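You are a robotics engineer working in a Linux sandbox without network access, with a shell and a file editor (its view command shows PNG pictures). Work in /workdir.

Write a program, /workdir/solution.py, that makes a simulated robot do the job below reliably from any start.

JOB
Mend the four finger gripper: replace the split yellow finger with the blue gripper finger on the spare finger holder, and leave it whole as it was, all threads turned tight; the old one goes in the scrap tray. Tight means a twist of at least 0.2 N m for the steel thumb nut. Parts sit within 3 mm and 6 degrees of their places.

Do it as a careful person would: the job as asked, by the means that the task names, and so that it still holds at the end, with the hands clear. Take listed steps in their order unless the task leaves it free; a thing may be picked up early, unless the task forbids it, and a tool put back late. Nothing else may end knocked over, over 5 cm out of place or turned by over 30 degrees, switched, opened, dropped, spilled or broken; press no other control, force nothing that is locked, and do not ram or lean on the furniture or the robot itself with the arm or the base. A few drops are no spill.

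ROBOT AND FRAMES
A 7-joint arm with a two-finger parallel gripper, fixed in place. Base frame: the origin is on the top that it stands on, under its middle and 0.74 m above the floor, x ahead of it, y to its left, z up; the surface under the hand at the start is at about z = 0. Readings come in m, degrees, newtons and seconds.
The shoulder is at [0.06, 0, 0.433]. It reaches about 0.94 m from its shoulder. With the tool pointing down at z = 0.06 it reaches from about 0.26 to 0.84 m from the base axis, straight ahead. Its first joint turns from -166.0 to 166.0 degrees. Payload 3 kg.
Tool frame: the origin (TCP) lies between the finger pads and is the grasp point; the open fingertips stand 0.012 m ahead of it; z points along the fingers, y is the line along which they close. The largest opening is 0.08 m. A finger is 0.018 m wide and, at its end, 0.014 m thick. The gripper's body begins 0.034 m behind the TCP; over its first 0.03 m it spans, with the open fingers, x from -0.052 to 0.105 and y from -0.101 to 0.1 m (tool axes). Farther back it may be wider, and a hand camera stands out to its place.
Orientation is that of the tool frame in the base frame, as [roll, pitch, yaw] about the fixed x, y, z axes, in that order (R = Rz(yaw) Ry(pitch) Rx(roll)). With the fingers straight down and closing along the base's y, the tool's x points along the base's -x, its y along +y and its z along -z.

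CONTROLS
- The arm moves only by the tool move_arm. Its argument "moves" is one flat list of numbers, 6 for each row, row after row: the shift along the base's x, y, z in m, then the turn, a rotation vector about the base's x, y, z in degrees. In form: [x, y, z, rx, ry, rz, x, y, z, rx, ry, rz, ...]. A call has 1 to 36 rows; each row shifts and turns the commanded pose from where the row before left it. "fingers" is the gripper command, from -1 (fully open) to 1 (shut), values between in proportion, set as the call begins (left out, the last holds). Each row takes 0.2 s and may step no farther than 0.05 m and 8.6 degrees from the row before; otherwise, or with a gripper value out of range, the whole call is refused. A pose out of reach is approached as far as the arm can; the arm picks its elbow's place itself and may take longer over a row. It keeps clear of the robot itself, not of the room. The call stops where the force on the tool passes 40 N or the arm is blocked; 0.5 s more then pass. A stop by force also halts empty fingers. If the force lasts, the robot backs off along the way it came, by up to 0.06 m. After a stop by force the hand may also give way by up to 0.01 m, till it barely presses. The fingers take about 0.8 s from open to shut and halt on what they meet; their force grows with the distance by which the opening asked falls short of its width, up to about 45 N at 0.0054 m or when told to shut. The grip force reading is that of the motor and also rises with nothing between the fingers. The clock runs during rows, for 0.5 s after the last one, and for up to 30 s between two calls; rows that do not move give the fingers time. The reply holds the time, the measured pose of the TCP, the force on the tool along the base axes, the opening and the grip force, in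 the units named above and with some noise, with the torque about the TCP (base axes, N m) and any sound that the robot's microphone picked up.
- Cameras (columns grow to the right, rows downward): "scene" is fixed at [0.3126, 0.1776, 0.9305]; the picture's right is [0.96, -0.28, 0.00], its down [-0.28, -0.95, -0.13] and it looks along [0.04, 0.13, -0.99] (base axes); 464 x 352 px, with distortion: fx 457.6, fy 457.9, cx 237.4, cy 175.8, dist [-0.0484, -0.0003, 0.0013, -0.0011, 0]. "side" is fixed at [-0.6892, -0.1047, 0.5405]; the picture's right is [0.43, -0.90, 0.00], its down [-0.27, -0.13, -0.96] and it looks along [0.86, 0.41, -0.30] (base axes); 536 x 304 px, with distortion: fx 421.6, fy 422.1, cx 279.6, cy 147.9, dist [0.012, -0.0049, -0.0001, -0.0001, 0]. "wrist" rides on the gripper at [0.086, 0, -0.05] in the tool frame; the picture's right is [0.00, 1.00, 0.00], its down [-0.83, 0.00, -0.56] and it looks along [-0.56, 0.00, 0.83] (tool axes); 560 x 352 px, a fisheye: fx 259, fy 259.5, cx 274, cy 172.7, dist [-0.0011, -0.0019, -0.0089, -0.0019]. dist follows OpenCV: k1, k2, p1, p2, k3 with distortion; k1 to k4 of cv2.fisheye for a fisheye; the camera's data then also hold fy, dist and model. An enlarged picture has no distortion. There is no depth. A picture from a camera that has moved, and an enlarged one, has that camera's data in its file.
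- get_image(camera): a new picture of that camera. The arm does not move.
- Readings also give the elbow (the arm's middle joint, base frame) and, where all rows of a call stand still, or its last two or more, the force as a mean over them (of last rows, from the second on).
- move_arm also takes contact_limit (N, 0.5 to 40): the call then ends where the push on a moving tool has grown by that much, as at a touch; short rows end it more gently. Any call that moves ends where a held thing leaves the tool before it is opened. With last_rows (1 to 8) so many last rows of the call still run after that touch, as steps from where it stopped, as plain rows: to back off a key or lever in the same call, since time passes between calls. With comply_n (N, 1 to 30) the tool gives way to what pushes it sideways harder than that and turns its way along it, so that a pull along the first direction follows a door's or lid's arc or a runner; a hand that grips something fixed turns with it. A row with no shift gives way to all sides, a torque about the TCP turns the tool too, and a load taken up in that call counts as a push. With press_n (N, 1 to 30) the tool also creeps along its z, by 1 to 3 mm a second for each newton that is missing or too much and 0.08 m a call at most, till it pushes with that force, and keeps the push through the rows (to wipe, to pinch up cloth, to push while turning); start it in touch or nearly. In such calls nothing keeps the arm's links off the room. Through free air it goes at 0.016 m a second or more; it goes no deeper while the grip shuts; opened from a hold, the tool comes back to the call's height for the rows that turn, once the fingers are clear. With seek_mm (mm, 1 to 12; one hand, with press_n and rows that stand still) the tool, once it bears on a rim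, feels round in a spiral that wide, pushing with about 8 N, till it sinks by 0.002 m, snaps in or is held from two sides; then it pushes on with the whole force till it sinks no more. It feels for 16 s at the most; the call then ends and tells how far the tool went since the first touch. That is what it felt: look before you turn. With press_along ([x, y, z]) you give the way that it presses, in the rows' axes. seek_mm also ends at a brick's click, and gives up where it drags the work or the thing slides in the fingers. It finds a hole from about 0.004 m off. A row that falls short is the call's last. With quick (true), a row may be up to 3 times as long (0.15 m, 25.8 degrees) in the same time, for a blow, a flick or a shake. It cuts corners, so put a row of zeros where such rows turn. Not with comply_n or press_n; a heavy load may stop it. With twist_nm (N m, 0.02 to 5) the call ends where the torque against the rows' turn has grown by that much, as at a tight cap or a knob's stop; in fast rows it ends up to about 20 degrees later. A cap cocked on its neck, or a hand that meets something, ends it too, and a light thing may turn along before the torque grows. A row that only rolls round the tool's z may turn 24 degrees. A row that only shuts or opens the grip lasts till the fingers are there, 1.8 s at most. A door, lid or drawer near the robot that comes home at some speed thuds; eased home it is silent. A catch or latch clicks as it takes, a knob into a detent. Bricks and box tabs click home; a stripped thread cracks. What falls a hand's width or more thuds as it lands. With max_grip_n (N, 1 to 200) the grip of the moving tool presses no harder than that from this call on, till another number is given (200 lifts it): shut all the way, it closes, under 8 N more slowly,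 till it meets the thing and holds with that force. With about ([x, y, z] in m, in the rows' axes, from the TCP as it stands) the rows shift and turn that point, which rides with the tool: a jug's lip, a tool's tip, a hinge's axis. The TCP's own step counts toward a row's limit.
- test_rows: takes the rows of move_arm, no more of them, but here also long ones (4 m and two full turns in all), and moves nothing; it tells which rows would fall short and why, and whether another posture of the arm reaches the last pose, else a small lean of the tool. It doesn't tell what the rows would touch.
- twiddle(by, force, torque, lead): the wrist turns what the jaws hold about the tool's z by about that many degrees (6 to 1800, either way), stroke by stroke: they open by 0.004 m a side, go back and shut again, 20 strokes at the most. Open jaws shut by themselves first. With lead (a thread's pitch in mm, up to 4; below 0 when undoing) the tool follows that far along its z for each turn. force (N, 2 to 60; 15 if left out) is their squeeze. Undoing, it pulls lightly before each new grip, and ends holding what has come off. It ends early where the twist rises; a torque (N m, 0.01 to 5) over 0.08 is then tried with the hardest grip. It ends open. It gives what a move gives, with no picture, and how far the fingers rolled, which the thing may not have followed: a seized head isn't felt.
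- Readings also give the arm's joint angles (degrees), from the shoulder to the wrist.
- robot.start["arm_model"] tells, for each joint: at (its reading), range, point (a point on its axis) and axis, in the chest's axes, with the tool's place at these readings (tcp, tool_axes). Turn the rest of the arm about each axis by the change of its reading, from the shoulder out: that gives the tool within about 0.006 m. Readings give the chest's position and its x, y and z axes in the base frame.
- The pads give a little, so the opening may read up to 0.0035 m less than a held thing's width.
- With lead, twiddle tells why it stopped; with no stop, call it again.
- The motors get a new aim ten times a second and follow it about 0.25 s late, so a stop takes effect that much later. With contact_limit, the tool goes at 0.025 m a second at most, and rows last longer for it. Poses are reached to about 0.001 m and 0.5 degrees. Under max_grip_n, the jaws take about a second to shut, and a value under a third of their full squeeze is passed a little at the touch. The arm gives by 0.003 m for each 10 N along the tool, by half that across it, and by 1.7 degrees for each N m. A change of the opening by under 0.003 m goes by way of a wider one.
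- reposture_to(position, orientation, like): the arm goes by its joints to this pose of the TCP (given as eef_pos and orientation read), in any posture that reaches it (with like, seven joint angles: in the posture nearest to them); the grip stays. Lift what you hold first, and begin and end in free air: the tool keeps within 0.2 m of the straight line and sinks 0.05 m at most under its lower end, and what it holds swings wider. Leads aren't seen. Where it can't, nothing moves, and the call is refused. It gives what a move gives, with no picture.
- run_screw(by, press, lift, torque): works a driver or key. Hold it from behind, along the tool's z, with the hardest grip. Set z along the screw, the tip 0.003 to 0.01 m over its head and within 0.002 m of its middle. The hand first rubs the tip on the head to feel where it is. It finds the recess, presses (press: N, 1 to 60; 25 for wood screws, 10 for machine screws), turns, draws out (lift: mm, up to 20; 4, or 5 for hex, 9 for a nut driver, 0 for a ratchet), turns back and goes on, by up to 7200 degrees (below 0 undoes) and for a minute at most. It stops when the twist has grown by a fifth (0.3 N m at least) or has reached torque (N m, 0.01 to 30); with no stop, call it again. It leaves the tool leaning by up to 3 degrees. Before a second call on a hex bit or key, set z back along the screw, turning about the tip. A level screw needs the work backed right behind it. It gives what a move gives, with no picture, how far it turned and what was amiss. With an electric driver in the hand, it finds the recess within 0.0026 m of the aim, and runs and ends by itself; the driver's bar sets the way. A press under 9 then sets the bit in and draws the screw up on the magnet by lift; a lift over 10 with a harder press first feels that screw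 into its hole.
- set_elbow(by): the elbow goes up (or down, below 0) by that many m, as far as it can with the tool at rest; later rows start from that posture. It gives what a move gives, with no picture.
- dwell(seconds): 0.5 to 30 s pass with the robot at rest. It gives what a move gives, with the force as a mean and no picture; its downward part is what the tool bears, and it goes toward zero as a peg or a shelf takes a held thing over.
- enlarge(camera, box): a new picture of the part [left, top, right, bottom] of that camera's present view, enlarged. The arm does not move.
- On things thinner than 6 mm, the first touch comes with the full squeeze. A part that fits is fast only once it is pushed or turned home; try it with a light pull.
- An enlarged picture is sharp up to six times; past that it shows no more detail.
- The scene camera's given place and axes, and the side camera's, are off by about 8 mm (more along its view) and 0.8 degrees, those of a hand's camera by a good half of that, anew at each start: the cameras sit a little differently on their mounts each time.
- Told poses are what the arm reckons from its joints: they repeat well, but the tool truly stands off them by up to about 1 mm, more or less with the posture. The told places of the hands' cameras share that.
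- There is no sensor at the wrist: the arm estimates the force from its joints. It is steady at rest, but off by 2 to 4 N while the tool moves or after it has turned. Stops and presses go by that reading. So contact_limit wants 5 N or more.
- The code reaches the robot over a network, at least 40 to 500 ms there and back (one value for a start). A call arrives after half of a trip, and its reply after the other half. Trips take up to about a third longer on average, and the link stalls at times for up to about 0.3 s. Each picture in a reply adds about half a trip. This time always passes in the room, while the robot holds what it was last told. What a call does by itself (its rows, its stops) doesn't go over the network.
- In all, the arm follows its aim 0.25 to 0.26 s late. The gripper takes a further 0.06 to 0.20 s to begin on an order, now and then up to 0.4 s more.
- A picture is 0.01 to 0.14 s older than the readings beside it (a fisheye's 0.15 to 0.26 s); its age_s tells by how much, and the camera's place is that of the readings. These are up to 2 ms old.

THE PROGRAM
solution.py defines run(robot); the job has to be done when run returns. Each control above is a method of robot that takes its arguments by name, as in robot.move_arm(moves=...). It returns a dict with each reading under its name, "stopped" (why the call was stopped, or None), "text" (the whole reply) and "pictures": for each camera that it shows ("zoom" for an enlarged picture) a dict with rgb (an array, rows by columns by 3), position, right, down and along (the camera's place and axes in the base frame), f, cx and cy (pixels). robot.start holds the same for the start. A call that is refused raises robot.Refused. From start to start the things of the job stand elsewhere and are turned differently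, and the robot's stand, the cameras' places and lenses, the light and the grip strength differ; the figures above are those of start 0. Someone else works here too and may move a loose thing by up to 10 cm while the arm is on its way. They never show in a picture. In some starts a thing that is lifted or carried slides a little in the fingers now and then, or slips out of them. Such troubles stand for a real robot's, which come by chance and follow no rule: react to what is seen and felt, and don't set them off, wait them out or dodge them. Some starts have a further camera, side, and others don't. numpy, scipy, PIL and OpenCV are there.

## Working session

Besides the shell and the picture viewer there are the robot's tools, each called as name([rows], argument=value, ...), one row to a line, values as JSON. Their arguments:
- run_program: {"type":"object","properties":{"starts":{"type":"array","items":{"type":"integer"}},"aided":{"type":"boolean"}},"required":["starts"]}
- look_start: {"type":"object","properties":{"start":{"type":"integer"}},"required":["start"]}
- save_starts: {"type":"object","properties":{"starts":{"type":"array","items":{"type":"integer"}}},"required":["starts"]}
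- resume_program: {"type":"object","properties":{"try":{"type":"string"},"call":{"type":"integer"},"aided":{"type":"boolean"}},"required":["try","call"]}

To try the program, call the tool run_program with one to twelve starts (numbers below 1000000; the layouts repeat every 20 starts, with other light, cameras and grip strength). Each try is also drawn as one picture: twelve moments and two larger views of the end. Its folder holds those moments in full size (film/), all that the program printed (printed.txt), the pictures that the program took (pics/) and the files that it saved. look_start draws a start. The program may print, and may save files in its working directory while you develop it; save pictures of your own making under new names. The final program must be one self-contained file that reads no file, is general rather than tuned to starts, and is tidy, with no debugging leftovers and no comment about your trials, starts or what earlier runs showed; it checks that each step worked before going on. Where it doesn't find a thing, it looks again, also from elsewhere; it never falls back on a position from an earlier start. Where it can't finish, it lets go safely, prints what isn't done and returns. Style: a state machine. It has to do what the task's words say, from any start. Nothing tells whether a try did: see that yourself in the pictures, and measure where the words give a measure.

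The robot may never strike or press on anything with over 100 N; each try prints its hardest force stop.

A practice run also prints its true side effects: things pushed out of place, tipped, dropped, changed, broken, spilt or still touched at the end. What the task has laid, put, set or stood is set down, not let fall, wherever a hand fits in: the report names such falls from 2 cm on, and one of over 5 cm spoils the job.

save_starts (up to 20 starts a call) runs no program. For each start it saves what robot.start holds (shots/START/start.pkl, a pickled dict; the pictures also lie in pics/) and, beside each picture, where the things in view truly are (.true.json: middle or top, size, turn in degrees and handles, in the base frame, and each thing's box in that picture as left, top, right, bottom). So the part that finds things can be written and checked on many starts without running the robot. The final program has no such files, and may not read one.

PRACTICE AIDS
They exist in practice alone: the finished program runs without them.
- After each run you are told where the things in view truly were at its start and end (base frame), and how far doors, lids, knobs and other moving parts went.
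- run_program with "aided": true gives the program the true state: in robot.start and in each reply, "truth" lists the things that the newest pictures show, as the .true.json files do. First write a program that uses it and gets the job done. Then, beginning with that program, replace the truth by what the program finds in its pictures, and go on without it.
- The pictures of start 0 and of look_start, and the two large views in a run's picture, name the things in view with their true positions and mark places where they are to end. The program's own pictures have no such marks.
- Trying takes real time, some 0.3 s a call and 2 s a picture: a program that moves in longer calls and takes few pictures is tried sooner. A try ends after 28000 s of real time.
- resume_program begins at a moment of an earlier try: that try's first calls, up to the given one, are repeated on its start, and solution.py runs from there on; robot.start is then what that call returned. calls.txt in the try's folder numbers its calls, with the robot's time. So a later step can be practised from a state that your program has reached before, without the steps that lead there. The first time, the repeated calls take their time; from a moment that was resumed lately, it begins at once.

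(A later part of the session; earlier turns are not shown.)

```bash
cd /workdir; cat src/65_eyes.py src/10_geom.py
```

```text
# ---------------------------------------------------------------- seeing the parts

class Eyes:
    """Keeps the places of the parts up to date, with the wrist camera."""

    def __init__(self, arm, pilot):
        self.arm, self.pilot = arm, pilot
        self.base = self.table_shade = self.map = None

    def overview(self, point, turn=0.0):
        """A wide view from high above the point, or from the nearest place that the arm reaches."""
        if (leaflet := self.pilot.leaflet) is not None:
            point = point + leaflet[:3, 1] * max(0, 0.06 - apply(inverse(leaflet), point)[1])
        outward = point[:2] - SHOULDER
        point = np.r_[SHOULDER + unit(outward) * np.clip(np.linalg.norm(outward), 0.33, 0.62), 0]
        self.pilot.go([(abs(extra) / 90, self.arm.facing(point, heading(-outward) + turn + extra, 25, 0.45), ())
                       for extra in (0, 40, -40, 90, -90, 180)])
        return self.arm.look()

    def find_base(self):
        """Rough pose of the gripper and its split finger's slot, as the wrist camera sees them from above."""
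        robot = self.arm.robot
        views = [View(picture) for picture in robot.start["pictures"].values()]
        ahead = heading(robot.start["eef_pos"])
        for turn in (0, 20, -20, None):
            score, base, _ = max(map(find_gripper, views), key=HEAD)
            if score > 0.55:
                view = self.overview(base[:3, 3])
                score, base, split = find_gripper(view)
                if score > 0.7:
                    return base, split, view
            if turn is not None:
                views = [self.overview(apply(yawed(ahead + turn), (0.5, 0, 0))), View(robot.get_image(camera="scene")["pictures"]["scene"])]
        raise Trouble("the gripper to be mended is nowhere to be seen")

    def map_bench(self, base, first):
        """Finds the table's shade, its bare places and the leaflet."""
        views = [first] + [self.overview(apply(base, (x, y, 0)), turn) for x, y, turn in
                           ((0.16, 0.08, -25), (0.1, -0.05, 20), (-0.12, -0.04, 0), (-0.1, 0.1, -25))]
        ring = apply(base, level(np.vstack([circle(radius, count=90) for radius in (0.12, 0.14, 0.16)]), 0))
        shades = np.vstack([sample(view.shades, view.project(ring)) for view in views])
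        company = (np.linalg.norm(shades[:, None] - shades[None], axis=2) < 0.04)
        self.table_shade = np.median(shades[company[company.sum(1).argmax()]], 0)
        self.chart(base, views, 0.025)
        return views

    def chart(self, base, views, margin):
        self.map = TableMap(base)
        for view in views:
            self.map.add(view, colours(view, self.table_shade)["table"])
        self.pilot.leaflet = self.map.leaflet() @ pose((0, margin, 0))

    def calibrate(self, base, group, earlier):
        """Exact pose of the gripper, and with it the true mount of the wrist camera, from views of the group all round.

        The earlier views and the map are corrected to match.
        """
        views, centre = [], apply(base, (0, 0, 0.08))
        for lean in (35, 0, 20, 5):
            self.pilot.go_to_see(centre, 0.22, (lean,), views)
            views.append(self.arm.look())
        for _ in range(3):
            base = reconcile(group, base, views)
            if min(fit(group, base, [view], (0.0001, 0.0001, 0, 0, 0, 0))[1] for view in views) > 0.62:
                mount = inverse(self.arm.tool) @ views[-1].frame
                for view in earlier:
                    view.frame = view.frame @ inverse(self.arm.mount) @ mount
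                self.base, self.arm.mount = base, mount
                return self.chart(base, earlier, 0.005)
        raise Trouble("the gripper does not look as it should")

    def riders(self, view):
        """The jaws and what they hold."""
        return view.screens + ([(self.pilot.held.shape, self.arm.tool @ self.pilot.grasp)] if self.pilot.held else [])

    def matcher(self, view, part):
        """The part's colour in the view, leaving out where something else may hide it or be taken for it."""
        masks, scale = colours(view, self.table_shade), view.scale(self.base[:3, 3] + BODY_Z * UP)
        known = [other for other in self.pilot.parts if other is not part and other is not self.pilot.held and not other.lost]
        alike = [(other.shape, other.place) for other in known if other.shape in (part.shape, FINGER)
                 or other.kind.colour == part.kind.colour and other.kind is not RETAINER]
        colour, skip = masks[part.kind.colour], view.paint(alike + self.riders(view), 1 + 0.002 * scale)
        if part.kind.colour == "blue":
            skip |= view.paint([(PORT, self.base)], 2)
        if part.kind.colour == "plain":
            plate = view.paint([(PLATE, other.place) for other in known if other.kind is RETAINER])
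            skip |= (view.paint([(BODY, self.base)], 2) | ~self.map.top(view)) & ~plate
            skip |= grown(plate, 2) & grown(~plate, 2) | grown(masks["red"], 2) & ~masks["red"]
            colour = np.where(plate, (colour | masks["table"]) & highlights(view, 0.035 * scale), colour)
        return Match(view, part.shape, colour, skip)

    def watch(self, view):
        """Marks those loose parts as lost in whose place the view shows bare table. True if all are still there."""
        table = colours(view, self.table_shade)["table"] & ~view.paint(self.riders(view), 3)
        self.map.add(view, table)
        for part in self.pilot.parts:
            if not part.lost and part is not self.pilot.held and part.shape.bottom(part.place) < 0.02:
                if view.shows(view.project(part.shape.middle(part.place)), 10):
                    inside = ~grown(~view.paint(coloured(part.shape, part.place)), 2)
                    part.lost = inside.sum() > 20 and table[inside].mean() > 0.35
        return not self.pilot.missing()

    def resting(self, part, pixels):
        """All poses in which the part could rest with its middle at these pixels, each in its view."""
        places = []
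        for support, (rest, period) in product((0.0, TRAY_FLOOR, 0.008, BODY_Z, 0.08), part.kind.rests):
            height = support + part.shape.middle(rest)[2] - part.shape.bottom(rest)
            middle = np.mean([view.spot(pixel, height) for view, pixel in pixels], 0)
            if abs(self.support_under(part, middle) - support) < 0.002 and STAND.gap(middle[None]) > 0:
                turned = [yawed(yaw) @ rest for yaw in np.arange(0, max(period, 1), 15)]
                places += [pose(middle - part.shape.middle(rest)) @ rest for rest in turned]
        return places

    def support_under(self, part, point):
        """Height of what lies beneath the point."""
        tops = [0.0]
        for shape, place in self.pilot.things(part):
            top = {BODY: BODY_Z, PLATE: 0.004, TRAY: TRAY_FLOOR}.get(shape)
            if top and shape.gap(np.r_[apply(inverse(place), point)[:2], top - 0.001][None]) < 0:
                tops.append(place[2, 3] + top)
        return max(tops)

    def sightings(self, view, part):
        """Points at which the view shows a patch like the part, the likeliest first."""
        match, found = self.matcher(view, part), []
        mask = ndimage.binary_opening(match.colour & match.judged) & view.shows(np.dstack(np.indices(view.size[::-1])[::-1]))
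        for pixel, area in blobs(mask, 12)[:30]:
            point = view.spot(pixel, 0.02)
            size = np.sqrt(area) / view.scale(point) / part.shape.size
            if 0.12 < size < 1 and np.linalg.norm(point[:2] - SHOULDER) < 0.85 and apply(inverse(self.pilot.leaflet), point)[1] > -0.01:
                score, place = max(((match(place), place) for place in self.resting(part, [(view, pixel)])), key=HEAD, default=(0, None))
                if score > 0.25:
                    found.append(((0 if part.place is None else apart(place, part.place)) - score, part.shape.middle(place)))
        return [point for _, point in sorted(found, key=HEAD)]

    def examine(self, part, point):
        """Looks at the point from two sides. True if the part lies there, in whatever way; its place is then known."""
        views = []
        for _ in range(2):
            self.pilot.go_to_see(point, 0.17 + part.shape.size / 2, (0, 20), views, part)
            views.append(self.arm.look(point[None], 0.6 * part.shape.size + 0.025))
        score, place = self.recognise(part, point, views)
        if score > 1.0:
            part.place, part.lost = place, False
        return not part.lost

    def recognise(self, part, point, views):
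        """Score (up to 2) and pose of the best match of the part's colour and edges near the point."""
        matches, pixels, askew = [self.matcher(view, part) for view in views], [], []
        for match in matches:
            if patches := blobs(ndimage.binary_opening(match.colour & match.judged, iterations=2), 30)[:4]:
                near = match.view.project(point)
                pixels.append((match.view, max(patches, key=lambda patch: np.sqrt(patch[1]) - np.linalg.norm(patch[0] - near))[0]))
        if part.seat is not None and np.linalg.norm(point[:2] - part.seat[:2, 3]) < 0.04:
            for rise, pitch in product(np.arange(0, part.kind.entry, 0.005), (0,) if part.round else (0, -6, 6, -12, 12)):
                askew.append(raised(part.seat, rise) @ pose(turn=(0, pitch, 0)))
        best = self.best_of(part, askew + (self.resting(part, pixels) if pixels else []), matches)
        for pixel in pixels if best[0] < 1.3 else ():       # in one view the patch may run into something else
            best = max(best, self.best_of(part, self.resting(part, [pixel]), matches), key=HEAD)
        if best[0] < 1.5 and len(pixels) == 2:              # it may lean on something
            guesses = tumble(partial(colour_score, matches), part.shape, crossing(pixels))
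            if part.shape in (PLATE, SPACER):
                guesses = [place @ OVERTURNED if tilt_of(place) > 90 else place for place in guesses]
            score, place = self.best_of(part, [place @ yawed(roll) for place in guesses for roll in (0, 90, 180, 270)], matches, True)
            best = max(best, (score - 0.3, place), key=HEAD)
        return best

    def best_of(self, part, guesses, matches, leaning=False):
        """Score and corrected pose of the best guess. Those that match the colour best are tried, in each stance."""
        scored = sorted(((colour_score(matches, place), place) for place in guesses), key=lambda entry: -entry[0])
        scored = [(score, place) for score, place in scored if score > max(0.15, scored[0][0] - 0.35)]
        stances = [[place for _, place in scored if round(tilt_of(place) / 90) == stance][:7] for stance in range(3)]
        views, best = [match.view for match in matches], (0.0, None)
        for place in sum(stances, []):
            place = climb(partial(colour_score, matches), place, max(0.003, 0.025 * part.shape.size))
            loose = 6 if leaning or part.shape.bottom(place) > 0.02 else 1.5
            for _ in range(3 if leaning else 1):
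                place, support = fit([(part.shape, SAME)], place, views, (0.003, 0.003, 0.0005 * loose, loose, loose, 9), self.pilot.things(part))
            best = max(best, (support + colour_score(matches, place), place), key=HEAD)
        return best

    def confirm(self, part, views=None):
        """Checks a part near its known place, by a close look unless views are given. True if it is there; the place is then corrected."""
        views = views or [self.arm.look(apply(part.place, part.shape.vertices), 0.015)]
        doubt = (0.003, 0.003, 0, 0, 0, 4)
        if part.mounted:
            doubt = (0.0005, 0.0005, 0.003, 0.3, 0.3, 0) if part.round else (0.001, 0.001, 0.002, 1, 1, 2)
        place, support = fit([(part.shape, SAME)], part.place, views, doubt, self.pilot.things(part))
        match = max(self.matcher(view, part)(place) for view in views)
        part.lost = support < 0.35 or support + match < 0.8
        if not part.lost:
            part.place = place
            if part.mounted and part.seated and abs(place[2, 3] - part.seat[2, 3]) < 0.0018:
                part.place = pose(views[0].spot(views[0].project(place[:3, 3]), part.seat[2, 3]) - place[:3, 3]) @ levelled(place)
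        return not part.lost

    def look_at_hand(self, *places):
        """A close look at the held part, and at these other places for it."""
        outlines = [apply(place, self.pilot.held.shape.vertices) for place in (self.arm.tool @ self.pilot.grasp, *places)]
        return self.arm.look(np.vstack(outlines), 0.012)

    def locate_in_hand(self, view):
        """The pose of the held part in the jaws."""
        part, grasp, tool = self.pilot.held, self.pilot.grasp, self.arm.tool
        screens = [(shape, inverse(tool) @ place) for shape, place in self.pilot.things()]
        for doubt, enough in (((0.002, 0.0007, 0.002, 1.5, 4, 2), 0.6), ((0.005, 0.001, 0.006, 3, 14, 4), 0.45)):
            shift, support = fit([(part.shape, grasp)], SAME, [view.relative_to(tool)], doubt, screens)
            if support > enough:
                slide, turn = difference(grasp, shift @ grasp)
                return pose(slide) @ grasp if part.round and np.linalg.norm(turn) < 3.5 else shift @ grasp
        part.lost = True
        raise Trouble(f"the {part.name} does not sit in the jaws as it should")

    def moved_in_hand(self):
        """Whether the held part has slid or turned in the jaws; its pose there is then corrected."""
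        grasp = self.locate_in_hand(self.look_at_hand())
        slide, turn = difference(self.pilot.grasp, grasp)
        if moved := np.linalg.norm(slide) > 0.0015 or np.linalg.norm(turn) > 1.3:
            self.pilot.grasp = grasp
        return moved

    def seat_offset(self, view):
        """By how much this view shows the held part's seat off its known place."""
        part, whole = self.pilot.held, self.pilot.fixtures + [(other.shape, other.seat) for other in self.pilot.parts]
        guides = {FINGER: (BODY,), SPACER: (STUD, PLATE), NUT: (STUD, SPACER)}[part.shape]
        group = [(shape, inverse(part.seat) @ place) for shape, place in whole if shape in guides]
        screens = [(shape, place) for shape, place in self.pilot.things() if shape not in guides] + self.riders(view)
        seat, support = fit(group, part.seat, [view], (0.002, 0.002, 0.0007, 0, 0, 0.7), screens)
        if support < 0.4:
            raise Trouble(f"the seat of the {part.name} does not look as it should")
        return (seat - part.seat)[:3, 3] * (1, 1, 0)
"""Mends the four finger gripper: takes it apart, scraps the split finger, fits the spare, closes it again."""

import copy
from contextlib import suppress
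from dataclasses import dataclass, replace
from functools import cached_property, lru_cache, partial
from itertools import islice, product
from operator import itemgetter

import cv2
import numpy as np
from scipy import ndimage
from scipy.spatial import ConvexHull
from scipy.spatial.transform import Rotation

UP = np.array([0.0, 0.0, 1.0])
SAME = np.eye(4)
HEAD = itemgetter(0)


class Trouble(Exception):
    """A step did not work out."""


class NoWay(Trouble):
    """The arm can't get where it should; it has not moved."""


class Slipped(Trouble):
    """The held part has left the jaws."""


# ---------------------------------------------------------------- geometry

def pose(position=(0, 0, 0), turn=(0, 0, 0)):
    """4 x 4 transform from a position and a rotation vector in degrees."""
    matrix = np.eye(4)
    matrix[:3, :3] = Rotation.from_rotvec(turn, degrees=True).as_matrix()
    matrix[:3, 3] = position
    return matrix


def yawed(degrees, position=(0, 0, 0)):
    return pose(position, (0, 0, degrees))


def hand_pose(position, yaw, lean=0.0):
    """Tool pointing down, its camera towards `yaw` and raised by `lean`."""
    return yawed(yaw, position) @ pose(turn=(180, 0, 0)) @ pose(turn=(0, lean, 0))


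def raised(matrix, height):
    return pose(height * UP) @ matrix


def at_height(matrix, z):
    return raised(matrix, z - matrix[2, 3])


def inverse(matrix):
    return np.linalg.inv(matrix)


def apply(matrix, points):
    return np.asarray(points, float) @ matrix[:3, :3].T + matrix[:3, 3]


def heading(vector):
    return np.degrees(np.arctan2(vector[1], vector[0]))


def spun(matrix, degrees):
    """Turned about the vertical through its own origin."""
    return yawed(degrees, matrix[:3, 3]) @ pose(-matrix[:3, 3]) @ matrix


def tilt_of(matrix):
    return np.degrees(np.arccos(np.clip(matrix[2, 2], -1, 1)))


def levelled(place):
    """Upright, by the least turn."""
    axis = np.cross(place[:3, 2], UP)
    return pose(place[:3, 3], unit(axis) * tilt_of(place)) @ pose(-place[:3, 3]) @ place


def wrap(degrees, period=360.0):
    return (degrees + period / 2) % period - period / 2


def difference(a, b):
    """Shift (m) and turn (rotation vector, degrees) that lead from pose a to pose b."""
    turn = Rotation.from_matrix(b[:3, :3] @ a[:3, :3].T).as_rotvec(degrees=True)
    return b[:3, 3] - a[:3, 3], turn


def apart(a, b):
    """Level distance between two poses."""
    return np.linalg.norm(a[:2, 3] - b[:2, 3])


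def between(a, b, stride, swing):
    """Poses after a up to b, at most `stride` m and `swing` degrees apart."""
    shift, turn = difference(a, b)
    count = int(max(1, np.ceil(np.linalg.norm(shift) / stride), np.ceil(np.linalg.norm(turn) / swing)))
    steps = []
    for share in np.arange(1, count + 1) / count:
        step = pose(turn=turn * share) @ a
        step[:3, 3] = a[:3, 3] + shift * share
        steps.append(step)
    return steps


def along(poses, stride, swing):
    steps = []
    for a, b in zip(poses, poses[1:]):
        steps += between(a, b, stride, swing)
    return steps


def in_order(options, variants):
    """The variants of the options, the cheapest first, worked out only as far as they are needed.

    Options and variants begin with their cost. The options come in order, and none costs more than its variants.
    """
    waiting = []
    for option in options:
        while waiting and waiting[0][0] <= option[0]:
            yield waiting.pop(0)
        waiting = sorted([*waiting, *variants(*option)], key=HEAD)
    yield from waiting


def unit(vectors):
    return vectors / np.maximum(np.linalg.norm(vectors, axis=-1, keepdims=True), 1e-12)
```

```bash
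cd /workdir; for s in 423 439 431 436; do echo "=== $s"; grep -v "^ *$" runs/050_start$s/log.txt | cut -c1-190 | awk '{k=$0; gsub(/[0-9.]+/,"",k); if(k!=p) print; p=k}' | tail -n 45 | head -n 45; done; cat dev/x10.py
```

```text
=== 423
[281 t553 cpu106] carry spare blue finger 
carry: the arm has no way to get there
[281 t553 cpu107] recover spare blue finger 
[282 t555 cpu107] carry spare blue finger 
carry: the arm has no way to get there
[282 t555 cpu108] recover spare blue finger 
[283 t557 cpu108] carry spare blue finger 
carry: the arm has no way to get there
[283 t557 cpu109] recover spare blue finger 
[284 t559 cpu109] carry spare blue finger 
carry: the arm has no way to get there
[284 t559 cpu110] recover spare blue finger 
[285 t561 cpu110] carry spare blue finger 
carry: the arm has no way to get there
[285 t561 cpu111] recover spare blue finger 
[286 t563 cpu111] carry spare blue finger 
carry: the arm has no way to get there
[286 t563 cpu112] recover spare blue finger 
[287 t565 cpu112] carry spare blue finger 
carry: the arm has no way to get there
[287 t565 cpu112] recover spare blue finger 
[288 t567 cpu112] carry spare blue finger 
carry: the arm has no way to get there
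[288 t567 cpu113] recover spare blue finger 
[289 t569 cpu113] carry spare blue finger 
carry: the arm has no way to get there
[289 t569 cpu114] recover spare blue finger 
[290 t571 cpu114] carry spare blue finger 
carry: the arm has no way to get there
[290 t571 cpu115] recover spare blue finger 
[291 t573 cpu115] carry spare blue finger 
carry: the arm has no way to get there
[291 t573 cpu116] recover spare blue finger 
[292 t575 cpu116] carry spare blue finger 
carry: the arm has no way to get there
[292 t575 cpu117] recover spare blue finger 
[293 t578 cpu117] carry spare blue finger 
carry: the arm has no way to get there
[293 t578 cpu118] recover spare blue finger 
[294 t580 cpu118] carry spare blue finger 
carry: the arm has no way to get there
[294 t580 cpu118] give_up spare blue finger 
Not done: split yellow finger, spare blue finger, near thumb nut, far thumb nut
[294 t580 cpu118] carry spare blue finger 
   touch 304 at [436.9 453.3  15.4] for 0.0 give_up
=== 439
   fit best_of [78, 81] q 0.92 [-0.6  0.2  0.2] [ -0.2   0.3 -17.8]
   fit best_of [78, 81] q 0.57 [-1.2  0.2  0. ] [  0.3   0.5 -10.6]
   fit best_of [78, 81] q 0.67 [ 0.3 -1.1 -0.1] [ 0.1  0.  15.9]
   fit best_of [78, 81] q 0.68 [-1.4 -2.7  0.4] [-1.2  0.6 11.3]
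   fit best_of [78, 81] q 0.46 [-0.6  0.4 -0.2] [-1.3  1.1  1.7]
   recognise spare blue finger [78, 81] [307.8 157.   49. ] 1.86 [306.2 153.1   0.2] yaw -153.2 tilt 0.4
   TRUE [0.306, 0.153, 0.049] uv [-166.   -73.4   48.8] yaw -153.0 tilt 0 found
[81 t161 cpu23] reach spare blue finger 
   swing [  86.  -69.  -77.  167.  -36.   52. -182.] True
   swing [  20.  -18.  -13.  159. -137.  -24. -128.] True
   swing [  22.   16.   -5.  146. -150.  -23. -128.] True
   fit confirm [100] q 0.81 [ 0.1 -0.6  0. ] [-0.  -0.   0.8]
   fit confirm [103] q 0.80 [-0.1  0.2  0. ] [ 0. -0. -0.]
[105 t207 cpu36] lift spare blue finger 
   swing [   5.  -33.   -1.  166. -144.  -25. -119.] True
   swing [ 53. -32.   1. 167.  23.  35.  95.] True
   swing [ 58.  -8.  -1. 163.  24.  22.  96.] True
DROP spare blue finger at [-84.1  66.2 120.2] call 131
   sound 132 ['heard: thud']
carry: let go by the fixture
[132 t246 cpu40] recover spare blue finger 
[134 t249 cpu40] search  
   fit best_of [140, 143] q 0.19 [1.  4.  0.1] [-0.3  0.1 -4.8]
   fit best_of [140, 143] q 0.72 [ 1.7  4.8 -1.1] [0.5 1.6 6.5]
   fit best_of [140, 143] q 0.65 [ 0.9  5.5 -0.6] [-0.2  1.9  6. ]
   fit best_of [140, 143] q 0.24 [ 0.2  0.8 -0.1] [ 0.  -0.1 -2.3]
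   fit best_of [140, 143] q 0.18 [-0.2  2.8 -0.1] [ 0.   0.3 -3.3]
   fit best_of [140, 143] q 0.17 [-0.3 -1.4  0.2] [-0.1 -0.4  1.2]
   recognise spare blue finger [140, 143] [243.9 398.3  10. ] 1.64 [286.7 392.7  13.7] yaw 175.1 tilt 92.4
   TRUE [0.239, 0.4, 0.011] uv [-38.9 148.8  10.8] yaw 171.0 tilt 93 found
[143 t269 cpu42] reach spare blue finger 
   fit confirm [148] q 0.91 [-1. -1.  0.] [ 0.  -0.  -0.8]
   fit confirm [151] q 0.84 [0.2 0.5 0. ] [0.  0.  0.7]
[153 t314 cpu80] lift spare blue finger 
[156 t319 cpu80] carry spare blue finger 
   sound 157 ['heard: thud, thud, thud']
carry: the part slipped out of the jaws
[157 t326 cpu81] recover spare blue finger 
   sound 158 ['heard: thud, thud, thud']
[159 t329 cpu81] search  
   recognise spare blue finger [201, 204] [152.  487.3  49. ] 0.00 False
   None MISSED
The spare blue finger is nowhere to be found.
[219 t458 cpu83] give_up spare blue finger 
Not done: split yellow finger, spare blue finger, near thumb nut, far thumb nut
=== 431
   fit best_of [252, 255] q 0.24 [-2.   1.7 -0.1] [-0.2  0.2  4.4]
   fit best_of [252, 255] q 0.21 [-5.3  1.8  0.1] [-0.3  0.4  8.3]
   fit best_of [252, 255] q 0.64 [-2.4  1.1  0.4] [-0.8  0.9 -3.3]
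   recognise spare blue finger [252, 255] [298.6 280.2  11.4] 1.72 [263.4 250.8  15.1] yaw -137.1 tilt 94.8
   TRUE [0.3, 0.283, 0.009] uv [22.1 72.9  8.7] yaw -139.0 tilt 96 found
[255 t678 cpu73] reach spare blue finger 
[255 t678 cpu74] drag spare blue finger 
   touch 262 at [322.4 297.9  29.6] for 26.2 drag
   DRAGGED spare blue finger [22.3 73.1 10.7] -> [71.8 72.6 10.5] tool yaw 90 lean -19
[264 t707 cpu77] recover spare blue finger 
[267 t718 cpu77] search  
   fit best_of [273, 276] q 0.14 [ 1.2 -2.   0. ] [0.5 0.6 1.4]
   fit best_of [273, 276] q 0.13 [-1.9 -3.7  0.1] [ 0.6  0.3 -3.6]
   fit best_of [273, 276] q 0.18 [-0.7  0.8 -0.1] [ -0.4   0.1 -14. ]
   fit best_of [273, 276] q 0.12 [ 2.4 -1.7  0. ] [-0.3 -0.1  2.8]
   fit best_of [273, 276] q 0.14 [-1.2  4.  -0.1] [  0.1   0.2 -11.1]
   fit best_of [273, 276] q 0.13 [-0.5 -2.5 -0.1] [ 0.4 -0.2  3.8]
   fit best_of [273, 276] q 0.14 [-0.1 -2.6  0.1] [0.3 0.8 8. ]
   fit best_of [273, 276] q 0.68 [-0.7  2.1  0.4] [ 1.3 -1.2 -3.7]
   fit best_of [273, 276] q 0.26 [-2.4  1.3  0.2] [-0.  -0.2  2.7]
   fit best_of [273, 276] q 0.68 [-1.   1.3 -0.8] [ 0.9 -1.2 -3.8]
   fit best_of [273, 276] q 0.27 [-2.2  0.4 -0. ] [ 0.3 -0.4  3. ]
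   fit best_of [273, 276] q 0.59 [-0.3  0.7 -0.2] [ 1.1 -1.1 -4. ]
   fit best_of [273, 276] q 0.67 [-0.7 -0.6 -0.2] [-0.6  0.8 -1.9]
   fit best_of [273, 276] q 0.21 [-2.8  1.2  0.1] [ 0.  -0.3  4.5]
   recognise spare blue finger [273, 276] [298.7 280.7  10. ] 1.53 [265.2 250.7  13.8] yaw -142.6 tilt 92.2
   TRUE [0.301, 0.283, 0.009] uv [22.8 72.2  8.7] yaw -139.0 tilt 96 found
[276 t741 cpu80] reach spare blue finger 
[276 t741 cpu80] drag spare blue finger 
drag: the spare blue finger is not under the jaws
[282 t770 cpu86] recover spare blue finger 
[285 t782 cpu86] search  
   swing [116.  26. -73. 121.  13.  99. -39.] True
   swing [ 49. -19.   2. 147.   1.  77.  -0.] True
   fit best_of [299, 302] q 0.25 [-4.6  2.9  0.1] [-0.8  0.6  6.6]
   fit best_of [299, 302] q 0.78 [-0.4  0.7  1.7] [-0.5  0.5 -0.5]
   fit best_of [299, 302] q 0.26 [-4.5  1.9  0.1] [-1.3  1.4  6. ]
   fit best_of [299, 302] q 0.18 [0.8 1.9 0.5] [-1.5  1.2  2.1]
   fit best_of [299, 302] q 0.23 [-3.9  1.9  0.5] [-0.7  0.5  9.8]
   fit best_of [299, 302] q 0.64 [-0.3  0.1  0.4] [-0.8  0.7 -0.4]
   fit best_of [299, 302] q 0.61 [-1.   0.1  0.5] [-0.9  0.7 -0.4]
   recognise spare blue finger [299, 302] [297.2 278.4  11.4] 1.69 [264.8 248.6  15.1] yaw -135.3 tilt 94.7
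   TRUE [0.3, 0.282, 0.009] uv [21.4 72.2  8.7] yaw -136.0 tilt 96 found
RESULT spare blue finger STUCK tries 10 setbacks 2 t 686
halted
=== 436
reach: the arm has no way to get there
[349 t1022 cpu522] recover far spacer 
[351 t1036 cpu522] reach far spacer 
reach: the arm has no way to get there
[351 t1036 cpu533] recover far spacer 
[353 t1048 cpu533] reach far spacer 
reach: the arm has no way to get there
[353 t1048 cpu544] recover far spacer 
[355 t1061 cpu544] reach far spacer 
reach: the arm has no way to get there
[355 t1061 cpu555] recover far spacer 
[357 t1074 cpu555] reach far spacer 
reach: the arm has no way to get there
[357 t1074 cpu566] recover far spacer 
[359 t1088 cpu566] reach far spacer 
reach: the arm has no way to get there
[359 t1088 cpu578] recover far spacer 
[361 t1101 cpu578] reach far spacer 
reach: the arm has no way to get there
[361 t1101 cpu590] recover far spacer 
[363 t1116 cpu590] reach far spacer 
reach: the arm has no way to get there
[363 t1116 cpu602] recover far spacer 
[365 t1130 cpu602] reach far spacer 
reach: the arm has no way to get there
[365 t1130 cpu615] recover far spacer 
[367 t1145 cpu615] reach far spacer 
reach: the arm has no way to get there
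[367 t1145 cpu627] recover far spacer 
[369 t1159 cpu627] reach far spacer 
reach: the arm has no way to get there
[369 t1159 cpu640] recover far spacer 
[371 t1174 cpu640] reach far spacer 
reach: the arm has no way to get there
[371 t1174 cpu652] recover far spacer 
[373 t1188 cpu652] reach far spacer 
reach: the arm has no way to get there
[373 t1188 cpu664] recover far spacer 
[375 t1202 cpu664] reach far spacer 
reach: the arm has no way to get there
[375 t1202 cpu677] recover far spacer 
[377 t1217 cpu677] reach far spacer 
reach: the arm has no way to get there
[377 t1217 cpu690] recover far spacer 
halted
# ---- practice fixture: drops one part beside the gripper again and again
RNG=None; T=dict(mode=0,n=0,armed=True,set0=0,tries=0,i=0,t0=0,dead=set())
def true_of(self,part,point,rad=0.12):
    for t in PX.truth:
        if 'centre' in t and t['name'].split()[-1]==part.name.split()[-1] and np.linalg.norm(np.array(t['centre'])-point)<rad and t['centre'][2]<0.1 and ('yellow' in t['name'])==('yellow' in part.name):
            return 'TRUE %s uv %s yaw %s tilt %s'%(t['centre'],mm(apply(inverse(self.base),t['centre'])),t['yaw'],t['tilt'])
_examine=Eyes.examine
def examine(self,part,point):
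    r=_examine(self,part,point); print('  ',true_of(self,part,point),'found' if r else 'MISSED'); return r
Eyes.examine=examine
_choose=Job.choose
def choose(self):
    if self.pilot.missing() and not self.blinded(): return self.search
    self.views=[]; self.due=None
    if self.planner.kept is None: self.planner.keep_room_for(self.parts[5])
    if self.pilot.held: return self.carry
    by={p.name:p for p in self.parts}
    names=[n for n in (['spare blue finger'] if T['mode']==0 else ['far thumb nut','far spacer'] if T['mode']==1 else ['near thumb nut','near spacer']) if n not in T['dead']]
    if not names: raise Halt()
    p=by[names[T['i']%len(names)]]
    if not T['armed']:
        ok=tilt_of(p.place)<10 and any(self.planner.grips(p,False)); stuck=self.setbacks-T['set0']>4 or T['tries']>9
        if ok or stuck:
            print('RESULT',p.name,'OK' if ok else 'STUCK','tries',T['tries'],'setbacks',self.setbacks-T['set0'],'t %.0f'%(PX.t-T['t0'])); T['armed']=True; T['i']+=1; self.setbacks=0
            if stuck: T['dead'].add(p.name)
            if PX.t>TMAX: raise Halt()
            return self.choose
    T['tries']+=1; p.tries=0; self.part=p
    if T['tries']>20: raise Halt()
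    return self.reach
Job.choose=choose; traced('choose')
_carry=Job.carry
def carry(self):
    part=self.pilot.held
    if not T['armed']: return _carry(self)
    B=self.eyes.base; choices=[]
    for k in range(12):
        a=RNG.uniform(0,2*np.pi); r=RNG.uniform(0.062,0.09) if part.round else RNG.uniform(0.07,0.11)
        if part.round and abs(r*np.sin(a))<0.03: r=0.115
        tool=self.arm.tool@pose(turn=(0,RNG.choice([0,0,45,-60]) if part.round and k<8 else 0,0)); tool[:2,3]=apply(B,(r*np.cos(a),r*np.sin(a),0))[:2]
        z=next((z for z in np.arange(0.13,0.3,0.01) if self.pilot.is_free(at_height(tool,z),self.pilot.load)),None)
        if z: choices.append((0.1*k,at_height(tool,z),[raised(at_height(tool,z),0.04)]))
    self.pilot.go(choices); print('DROP',part.name,'at',mm(apply(inverse(B),(self.arm.tool@self.pilot.grasp)[:3,3])),'call',PX.n)
    try: self.arm.move(wait=3,fingers=1-(self.width+0.006)/0.04)
    except Trouble: pass
    T.update(armed=False,set0=self.setbacks+1,tries=0,t0=PX.t)
    raise Slipped('let go by the fixture')
carry.__name__='carry'; Job.carry=carry
_drag=Job.drag
def drag(self):
    p=self.part; a=p.shape.middle(p.place); r=_drag(self); B=inverse(self.eyes.base)
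    print('   DRAGGED',p.name,mm(apply(B,a)),'->',mm(apply(B,p.shape.middle(p.place))),'tool yaw %.0f lean %.0f'%(heading((B@self.arm.tool)[:3,0]),np.degrees(np.arcsin(self.arm.tool[2,0])))); return r
Job.drag=drag
_run=run
def run(robot):
    global RNG
    seed=int(robot.start['pictures']['wrist']['rgb'].astype(np.int64).sum()); RNG=np.random.default_rng(seed)
    T['mode']=[0,1,0,2][seed%4]; print('MODE',T['mode'])
    _run(robot)
```

```bash
cd /workdir; cat dev/shim.py; cat dry.py | head -n 120; cat dryall.sh
```

```text
# ======== development shim
import pickle, time, base64, traceback, sys
np.set_printoptions(precision=4,suppress=True,linewidth=200)
import builtins
LOG=open('log.txt','w')
def print(*a,file=None,**k):
    k['flush']=True; builtins.print(*a,file=file if file and file is not sys.stdout else LOG,**k)
    if file is None and sys._getframe(1).f_code.co_name in('run','finish','give_up','search'): builtins.print(*a)
class Proxy:
    def __init__(s,r): s.__dict__.update(r=r,n=0,t=0,last=None,pic=0,truth={},log=open('moves.txt','w'))
    def __getattr__(s,k):
        a=getattr(s.r,k)
        if k in('start','Refused'): return a
        def f(**kw):
            r=a(**kw); s.__dict__['n']+=1
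            for t in r.get('truth') or []: pass
            if r.get('truth'): s.__dict__['truth']=r['truth']
            if 't' in r and 'eef_pos' in r:
                s.__dict__['t']=r['t']; s.__dict__['last']=r
                snd=[x for x in r['text'].split('\n') if 'sound' in x or 'hear' in x or 'micro' in x]
                print(s.n,r['t'],k,len(kw.get('moves',[]))//6,{a:b for a,b in kw.items() if a not in('moves','like')},r['eef_pos'],r['orientation'],'F',r['wrist_force'],'T',r['ft_torque'],'op',r['opening'],r['grasp_force'],'j',r['joint angles'],(r['stopped'] or '')[:70],snd or '',file=s.log,flush=True)
                if snd: print('   sound',s.n,snd)
            return r
        return f
def mm(x): return np.round(np.asarray(x)*1000,1)
def show(P): return '%s yaw %.1f tilt %.1f'%(mm(P[:3,3]),heading(P[:3,0]),tilt_of(P))
PX=None; SAVE=[]
_look=Arm.look
def look(self,*a,**k):
    v=_look(self,*a,**k); v.tool=self.tool; v.n=PX.n; v.opening=self.opening
    if KEEP: pickle.dump(dict(v.__dict__,screens=None),open('v%04d.pkl'%PX.n,'wb'))
    return v
Arm.look=look
_fit=fit
def fit(parts,place,views,doubt,screens=(),camera_doubt=(0,0)):
    P,q=_fit(parts,place,views,doubt,screens,camera_doubt); who=sys._getframe(1).f_code.co_name
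    if who!='recognise':
        c=parts[0][1][:3,3] if who=='locate_in_hand' else np.zeros(3)
        quiet=who=='locate_in_hand' and sys._getframe(3).f_code.co_name=='slide' and q>0.7 and np.linalg.norm(apply(P,c)-c)<0.001
        print('   fit',who,[v.n for v in views],'q %.2f'%q,mm(apply(P,c)-apply(place,c)),np.round(difference(place,P)[1],1),file=PX.log if quiet else sys.stdout)
    return P,q
_rec=Eyes.recognise
def rec(self,part,point,views):
    q,P=_rec(self,part,point,views); print('   recognise',part.name,[v.n for v in views],mm(point),'%.2f'%q,P is not None and show(P)); return q,P
Eyes.recognise=rec
_rep=Arm.reposture
def rep(self,goal,j):
    r=_rep(self,goal,j)
    if not r: print('   refused',self.joints.round(),j.round())
    return r
_sw=Pilot.swing_to
def sw(self,j):
    r=_sw(self,j); print('   swing',j.round(),r); return r
Pilot.swing_to=sw
Arm.reposture=rep
_feel=Arm.feel
def feel(self,z,stride,limit=6.0):
    r=_feel(self,z,stride,limit)
    if not r: print('   touch',PX.n,'at',mm(self.tool[:3,3]),'for',mm(z),sys._getframe(1).f_code.co_name)
    return r
Arm.feel=feel
_stroke=Job.stroke
def stroke(self,m,way,**k):
    r=_stroke(self,m,way,**k)
    if r or k.get('swing',9)<5: print('%s%.2f'%('S' if r else '-',k['twist_nm']),end=' ')
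    return r
Job.stroke=stroke
def snapshot(job,name):
    def enc(o):
        if isinstance(o,Shape): return ('G',next(k for k,v in globals().items() if v is o))
        if isinstance(o,Kind): return ('G',next(k for k,v in globals().items() if v is o))
        if isinstance(o,(list,tuple)): return ('L' if isinstance(o,list) else 'T',[enc(x) for x in o])
        if isinstance(o,Proxy): return ('R',)
        if isinstance(o,View): return ('V',None)
        if isinstance(o,TableMap): return ('M',o.base,o.votes.astype(np.float16))
        if isinstance(o,(Job,Arm,Pilot,Eyes,Planner,Part,Kinematics)):
            if id(o) in seen: return ('S',id(o))
            seen.add(id(o)); return ('O',type(o).__name__,id(o),{k:enc(v) for k,v in o.__dict__.items() if k!='views'})
        if isinstance(o,dict) and 'rgb' in o: return ('V',dict(o,rgb=np.zeros(o['rgb'].shape[:2]+(1,),bool)))
        return ('V',o)
    seen=set(); import zlib; open('s%04d_%s.snap'%(PX.n,name),'wb').write(zlib.compress(pickle.dumps(enc(job))))
def restore(data):
    import zlib; made={}
    def dec(e):
        k=e[0]
        if k=='G': return globals()[e[1]]
        if k in'LT': return (list if k=='L' else tuple)(dec(x) for x in e[1])
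        if k=='R': return PX
        if k=='V': return e[1]
        if k=='M': m=TableMap(e[1]); m.votes=e[2].astype(float); return m
        if k=='S': return made[e[1]]
        o=object.__new__(globals()[e[1]]); made[e[2]]=o
        for a,b in e[3].items(): o.__dict__[a]=dec(b)
        return o
    j=dec(pickle.loads(zlib.decompress(data))); j.views=[]; return j
class Halt(BaseException): pass
def traced(name):
    f=getattr(Job,name)
    def g(self):
        snapshot(self,name)
        p=self.part
        if name not in('choose',): print('[%d t%.0f cpu%.0f] %s %s'%(PX.n,PX.t,time.process_time(),name,(p.name if p and name not in('search','inspect','finish') else '')), ('-> '+show(self.target)) if name in('set_down','insert') else '')
        if HALT(self,name): raise Halt()
        try: return f(self)
        except (Trouble,PX.Refused): raise
        except Exception: traceback.print_exc(file=sys.stdout); raise Halt()
    g.__name__=name; setattr(Job,name,g)
for n in 'survey choose search reach drag loosen lift carry set_down insert tighten release recover inspect finish give_up'.split(): traced(n)
def run(robot):
    global PX
    PX=Proxy(robot)
    try:
        if SNAP:
            job=restore(base64.b64decode(SNAP)); job.setbacks=0; PX.__dict__['n']=SNAP_N; PATCH(job); job.run(getattr(job,SNAP_STATE))
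        else:
            job=Job(PX); job.run(job.survey)
    except Halt: print('halted')
    except Exception: traceback.print_exc(file=sys.stdout)
KEEP=True; SNAP=None
HALT=lambda job,name: False
PATCH=lambda job: None
exec(open('dev/ov.py').read())
import traceback
class Fake:
    class Refused(Exception): pass
    def __init__(s,st):
        s.start=st; s.k=Kinematics(st); s.q=np.array(st['joint angles'],float)[None]; s.T=s.k.forward(s.q)[0][0]; s.op=0.08; s.n=0; s.job=None; s.worst=99; s.reps=0; s.top=0; s.held=[]; s.mingap=9; s.low=set()
    def reply(s,stop=None):
        T=s.k.forward(s.q)[0][0]; s.n+=1
        return dict(eef_pos=T[:3,3],orientation=Rotation.from_matrix(T[:3,:3]).as_euler('xyz',degrees=True),opening=s.op,wrist_force=[0,0,0],ft_torque=[0,0,0],stopped=stop,**{'joint angles':s.q[0]})
    def move_arm(s,moves,fingers=None,contact_limit=None,twist_nm=None,**kw):
        if fingers is not None: s.op=s.job.width if fingers==1 else 0.04*(1-fingers)
        for r in np.reshape(moves,(-1,6)):
            assert np.linalg.norm(r[:3])<=0.05 and np.linalg.norm(r[3:])<=8.6,r
            N=pose(s.T[:3,3]+r[:3],r[3:])@pose(-s.T[:3,3])@s.T; p=s.job.pilot.held
            if p and contact_limit and r[2]<0:
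                P=N@s.job.pilot.grasp
                floor=(p.seat[2,3]+THREAD*(p.kind is THUMB_NUT)) if apart(P,p.seat)<0.01 else P[2,3]-p.shape.bottom(P)+TRAY_FLOOR*(p is s.job.scrap)
                if P[2,3]<floor-0.0005: return s.reply('as was asked')
            s.T=N
            if p and p.round: s.top=max(s.top,N[2,3])
            if np.abs(r).max()>0:
                q,_=s.k.solve(s.q,s.T,3); s.q=np.clip(q,s.k.low-[0,0,0,14,0,0,0],s.k.high); s.worst=min(s.worst,s.k.margin(s.q)[0])
                if s.k.margin(s.q)[0]<2.5: s.low.add((sys._getframe(3).f_code.co_name,s.job.part and s.job.part.name,int(np.argmin(np.minimum(s.q-s.k.low,s.k.high-s.q)))))
        return s.reply()
    def dwell(s,seconds): return s.reply()
    def reposture_to(s,position,orientation,like):
        s.q=np.array(like)[None]; s.T=s.k.forward(s.q)[0][0]; s.reps+=1
        if s.job.pilot.held and s.job.pilot.held.name not in s.held[-1:]: s.held.append(s.job.pilot.held.name)

        return s.reply()
def world(s):
    st=L(f'shots/{s}/start.pkl'); th=truth(s); B=true_base(s); R=Fake(st); job=Job(R); R.job=job; e=job.eyes; job.arm.note(R.reply()); job.arm.aim=job.arm.tool
    sp=[(k[1],t['yaw']) for k,t in th.items() if k[0]=='blue gripper finger' and k[1][2]<0.06][0]; tr=[(k[1],t['yaw']) for k,t in th.items() if k[0]=='mend scrap'][0]
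    lf=[(k[1],t['yaw']) for k,t in th.items() if k[0]=='gripper leaflet']
    LF=yawed(lf[0][1]+180,(*lf[0][0][:2],0))@pose((0,0.0965,0)) if lf else B@pose((0,-0.13,0))
    SP=yawed(sp[1],(*sp[0][:2],0)); TR=yawed(tr[1],(*tr[0][:2],0))
    def map_bench(base,view):
        e.map=TableMap(B); P=e.map.points; Q=apply(inverse(B),P); ok=(Q[...,1]<0.225)&(apply(inverse(LF),P)[...,1]>0)&~((P[...,0]<0.165)&(np.abs(P[...,1])<0.24))
        for T,x,y in((B,.1,.03),(B,.06,.06),(SP,.02,.02),(TR,.08,.06),(B@pose((-.24,.1,0)),.035,.035)): ok&=~(np.abs(apply(inverse(T),P)[...,:2])<(x,y)).all(-1)
        e.map.votes=ok*2.; job.pilot.leaflet=LF; return []
    def cal(base,g,v): e.base=B
    e.find_base=lambda:(e.overview(B[:3,3]) or B,SLOTS[1],None); e.map_bench=map_bench; e.calibrate=cal; job.arm.look=lambda *a:None
    e.watch=lambda v:True; e.confirm=lambda p:True; e.locate_in_hand=lambda v:job.pilot.grasp; e.seat_offset=lambda v:np.zeros(3)
    job.survey(); job.tray.place,job.tray.lost=TR,False; job.parts[1].place,job.parts[1].lost=SP,False
    def search():
        p=next(p for p in job.parts if p.lost); t=tilt_of(p.place); p.lost=False
        if t<30: P=levelled(p.place)
        else: P=pose(turn=unit(np.cross(p.place[:3,2],UP))*(t-90))@p.place; P[:3,3]=p.place[:3,3]
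        p.place=raised(P,-p.shape.bottom(P)); return job.choose
    job.search=search
    def loosen():
        m=job.arm.aim
        for i in range(getattr(job.part,'n',0),6):
            job.stroke(m,1); job.part.n=i+1
            if job.cramped(m): print('cramped',i); return job.release
        job.arm.move(raised(m,THREAD)); job.part.threaded=False; job.part.place=raised(job.part.place,THREAD); return job.lift
    def tighten():
        m=job.arm.aim; job.pilot.held=None; job.part.threaded=True
        for i in range(3):
            job.stroke(m,-1)
            if i>2 and job.cramped(m): print('cramped',i); return job.release
        job.part.tight=True; job.part.place=job.part.seat; return job.release
    job.loosen,job.tighten=loosen,tighten; e.confirm=lambda p,v=None:True; job.arm.look=lambda *a:View(job.arm.wrist_picture,job.arm.tool@job.arm.mount)
    return job,R,B
def drive(job,R,B):
    state=job.choose; picks=0; bad=[]
    while state:
        name=state.__name__; t=time.time()
        try: state=state()
        except Trouble as tr:
            bad.append((name,job.part.name,str(tr))); state=job.recover if len(bad)<3 else None
        picks+=name=='lift'
        if V and name in('reach','carry'):
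            T=inverse(B)@job.arm.tool; print('%-6s %-20s uv %s yaw %4.0f lean %3.0f  j %s %.1fs'%(name,job.part.name,np.round(T[:3,3],3),heading(T[:3,0]),np.degrees(np.arcsin(T[2,0])),job.arm.joints.round(),time.time()-t))
    return picks,bad
if __name__=='__main__':
    S=[int(a) for a in sys.argv[1:]] or range(20); V=len(S)==1
    for s in S:
        t=time.time(); job,R,B=world(s); picks,bad=drive(job,R,B); print(s,'picks',picks,'reps',R.reps,'HELD',R.held,'top %.2f'%R.top,'margin %.0f'%R.worst,'cpu %.0f'%(time.time()-t),bad,R.low or '',flush=True)
export OMP_NUM_THREADS=1 OPENBLAS_NUM_THREADS=1; timeout 1500 python3 dry.py 1 2 3 4 5 6 7 8 9 10 > d1.txt 2>&1 & timeout 1500 python3 dry.py 11 12 13 14 15 16 17 18 19 0 > d2.txt 2>&1; wait; cat d1.txt d2.txt | grep -v Done | sed 's/the arm has no way to get there/noway/g'
```

```bash
cd /workdir; grep -n -m1 -B22 "no way" runs/050_start423/log.txt | cut -c1-200; echo; grep -n -m1 -B16 "reach: the arm has no way" runs/050_start436/log.txt | cut -c1-200; sed -n 150,160p runs/050_start439/moves.txt | cut -c1-330; grep "^15[3-9] " runs/050_start439/moves.txt | cut -c1-330
```

```text
214-[238 t457 cpu92] search  
215-   fit best_of [244, 247] q 0.34 [1.2 1.1 0.2] [-0.6 -0.8 -2.9]
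216-   fit best_of [244, 247] q 0.39 [-0.5 -0.8 -0.5] [0.  0.4 1.1]
217-   fit best_of [244, 247] q 0.52 [ 0.4  2.1 -0.2] [ 1.4  0.4 -0.9]
218-   fit best_of [244, 247] q 0.66 [ 3.   1.6 -0.2] [ 0.5  1.1 -1.8]
219-   fit best_of [244, 247] q 0.35 [ 2.4 -0.1  0.2] [0.2 0.1 2.5]
220-   fit best_of [244, 247] q 0.36 [2.6 1.2 0.1] [-0.2 -0.4  3.6]
221-   fit best_of [244, 247] q 0.25 [ 1.  -1.7 -0.3] [-0.7 -0.3 -4.1]
222-   recognise spare blue finger [244, 247] [526.7 277.9  11.4] 1.52 [488.9 302.9  13.8] yaw -121.8 tilt 95.2
223-   TRUE [0.531, 0.276, 0.009] uv [180.4 -95.7   8.2] yaw 148.0 tilt 96 found
224-[247 t474 cpu93] reach spare blue finger 
225-   fit confirm [252] q 0.53 [ 1.  -0.5  0. ] [ 0.  -0.  -2.5]
226-   fit confirm [255] q 0.49 [ 0.9 -1.3  0. ] [ 0.   0.  -0.8]
227-[257 t496 cpu98] lift spare blue finger 
228-[260 t500 cpu98] carry spare blue finger 
229-[264 t514 cpu99] set_down spare blue finger -> [448.7 470.6  15.9] yaw 144.9 tilt 95.2
230-   fit locate_in_hand [265] q 0.46 [-1.2  0.8 -0.5] [ 0.1 -2.1  0.1]
231-   fit locate_in_hand [265] q 0.65 [-1.3  0.9 -2.1] [  1.9 -13.8   1.1]
232-   touch 270 at [436.2 453.   23.5] for 11.5 set_down
233-set_down: something is in the way of the spare blue finger
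234-[270 t523 cpu99] recover spare blue finger 
235-[272 t534 cpu99] carry spare blue finger 
236:carry: the arm has no way to get there

201-   sound 322 ['heard: thud']
202-carry: let go by the fixture
203-[322 t910 cpu450] recover far spacer 
204-[324 t915 cpu450] search  
205-   fit best_of [336, 339] q 0.88 [-0.5  0.3  0.8] [ 0.2  0.1 -0.2]
206-   fit best_of [336, 339] q 0.26 [-0.6 -1.7  0.1] [0.1 0.2 7.2]
207-   fit best_of [336, 339] q 0.27 [ 0.3 -1.9  0.2] [-0.  -0.1  2.1]
208-   fit best_of [336, 339] q 0.27 [-0.  -1.1 -0. ] [-0.1  0.2  9.2]
209-   fit best_of [336, 339] q 0.33 [1.  0.  0.1] [-0.1 -0.1 -6.1]
210-   fit best_of [336, 339] q 0.26 [0.6 1.3 0.1] [ 0.  -0.  -1.1]
211-   fit best_of [336, 339] q 0.23 [-0.2 -0.8 -0. ] [ 0.1 -0.  -0.5]
212-   fit best_of [336, 339] q 0.27 [ 0.5 -0.3  0.2] [-0.1  0.3 -1.7]
213-   recognise far spacer [336, 339] [282.9 402.2  10.1] 1.81 [285.3 402.9   5.8] yaw -0.2 tilt 0.2
214-   TRUE [0.285, 0.402, 0.005] uv [-4.4 67.9  5. ] yaw -136.0 tilt 0 found
215-RESULT far spacer OK tries 0 setbacks 0 t 39
216-[339 t949 cpu454] reach far spacer 
217:reach: the arm has no way to get there
179 371.8 dwell 0 {'seconds': 0.5} [0.3344, 0.1877, 0.3654] [-179.9, -25.0, -146.5] F [-1.6, 2.2, -0.9] T [-0.13, -0.31, 0.03] op 0.0319 0.0 j [58.1, -18.7, -23.2, 144.7, -5.8, 77.7, 6.6]  
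181 377.1 move_arm 21 {} [0.4621, 0.3386, 0.3663] [-179.9, -25.0, -140.8] F [-1.5, 0.6, 0.4] T [-0.19, -0.39, -0.05] op 0.0319 0.1 j [58.6, 15.9, -20.3, 105.8, 4.7, 84.4, -3.0]  
182 378.3 dwell 0 {'seconds': 0.5} [0.4621, 0.3386, 0.3663] [-179.9, -25.0, -140.8] F [-1.4, 0.9, 0.9] T [-0.2, -0.41, -0.05] op 0.0319 0.0 j [58.6, 15.9, -20.3, 105.8, 4.7, 84.4, -3.0]  
184 383.7 move_arm 21 {} [0.3844, 0.527, 0.3662] [179.9, -25.0, 176.9] F [-1.8, 1.1, -0.4] T [-0.04, -0.29, -0.1] op 0.0319 0.1 j [66.9, 24.9, -17.3, 94.0, 27.5, 79.5, 43.9]  
185 384.9 dwell 0 {'seconds': 0.5} [0.3844, 0.527, 0.3662] [179.9, -25.0, 176.9] F [-2.2, 1.4, -0.6] T [-0.04, -0.3, -0.09] op 0.0319 0.0 j [66.9, 24.9, -17.3, 94.0, 27.5, 79.5, 43.9]  
187 391.3 move_arm 26 {} [0.3988, 0.5049, 0.3663] [-180.0, -25.0, -62.8] F [-0.3, 1.1, 1.2] T [-0.05, -0.04, 0.01] op 0.0319 0.0 j [69.5, 22.3, -8.4, 97.2, -17.9, 75.9, -49.1]  
188 392.5 dwell 0 {'seconds': 0.5} [0.3988, 0.5049, 0.3662] [-180.0, -25.0, -62.9] F [-0.6, 1.1, 0.9] T [0.0, -0.05, 0.02] op 0.0319 0.0 j [69.5, 22.3, -8.4, 97.2, -17.9, 75.9, -49.1]  
190 399.1 move_arm 27 {} [0.4822, 0.4515, 0.366] [-179.9, -24.8, 165.5] F [-1.9, 2.5, -1.6] T [-0.22, -0.22, -0.13] op 0.0319 0.0 j [61.2, 25.8, -24.2, 93.8, 30.0, 80.5, 42.3]  
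191 400.3 dwell 0 {'seconds': 0.5} [0.4822, 0.4514, 0.3659] [-179.9, -24.8, 165.5] F [-1.9, 2.9, -1.6] T [-0.24, -0.22, -0.14] op 0.0319 0.1 j [61.2, 25.8, -24.2, 93.8, 30.0, 80.5, 42.3]  
193 405.6 move_arm 21 {} [0.3129, 0.5643, 0.3659] [179.7, -25.2, -175.4] F [-2.5, 1.9, 1.1] T [-0.09, -0.44, -0.08] op 0.0319 0.0 j [73.5, 24.8, -16.4, 94.2, 27.4, 79.3, 43.8]  
194 406.8 dwell 0 {'seconds': 0.5} [0.3128, 0.5643, 0.366] [179.7, -25.2, -175.4] F [-2.5, 1.9, 1.1] T [-0.04, -0.43, -0.12] op 0.0319 0.1 j [73.5, 24.8, -16.4, 94.2, 27.4, 79.3, 43.8]  
153 314.5 move_arm 11 {'contact_limit': 6.0} [0.2078, 0.4048, 0.0186] [179.9, -46.0, -8.5] F [1.3, -0.3, 1.2] T [-0.19, 0.46, 0.07] op 0.0324 0.2 j [90.9, 45.7, -8.5, 128.4, -78.7, 40.8, -10.2]  
154 316.1 move_arm 1 {'fingers': 1.0, 'max_grip_n': 30.0} [0.2078, 0.4048, 0.0186] [179.9, -46.0, -8.5] F [1.4, -0.5, 1.1] T [-0.21, 0.43, 0.09] op 0.0158 30.0 j [90.9, 45.7, -8.5, 128.4, -78.7, 40.8, -10.2]  
155 317.5 move_arm 3 {} [0.2078, 0.4048, 0.0186] [179.9, -46.0, -8.5] F [1.3, -0.7, 1.2] T [-0.18, 0.43, 0.11] op 0.0158 30.2 j [90.9, 45.7, -8.5, 128.4, -78.7, 40.8, -10.2]  
156 319.0 move_arm 4 {'contact_limit': 10} [0.2076, 0.4045, 0.0337] [179.9, -45.9, -8.5] F [-1.0, 1.2, -1.6] T [0.03, -0.32, -0.13] op 0.0158 29.8 j [90.7, 43.0, -8.3, 130.2, -78.1, 41.2, -11.5]  
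157 325.9 move_arm 32 {} [0.4186, 0.5579, 0.2018] [-179.9, 38.3, -8.6] F [-0.9, -1.9, -2.4] T [0.44, 0.14, -0.2] op 0.0 0.1 j [34.8, 51.0, 19.3, 79.7, 18.0, 73.0, -130.0] stopped in row 29: the held thing left the tool; the commanded pose is ['heard: thud, thud, thud']
158 327.2 move_arm 1 {'fingers': 0.19999999999999996} [0.4172, 0.5591, 0.202] [-179.7, 38.3, -8.5] F [-0.9, -2.0, -2.2] T [0.42, 0.02, -0.17] op 0.0319 0.0 j [34.9, 51.0, 19.3, 79.7, 18.0, 72.9, -130.0]  ['heard: thud, thud, thud']
159 328.6 move_arm 3 {'contact_limit': 12} [0.4177, 0.5583, 0.2128] [-179.7, 38.3, -8.5] F [0.9, -0.5, -1.1] T [0.05, 0.03, -0.06] op 0.0319 0.1 j [34.6, 49.9, 19.6, 80.0, 18.0, 73.6, -129.7]  
```

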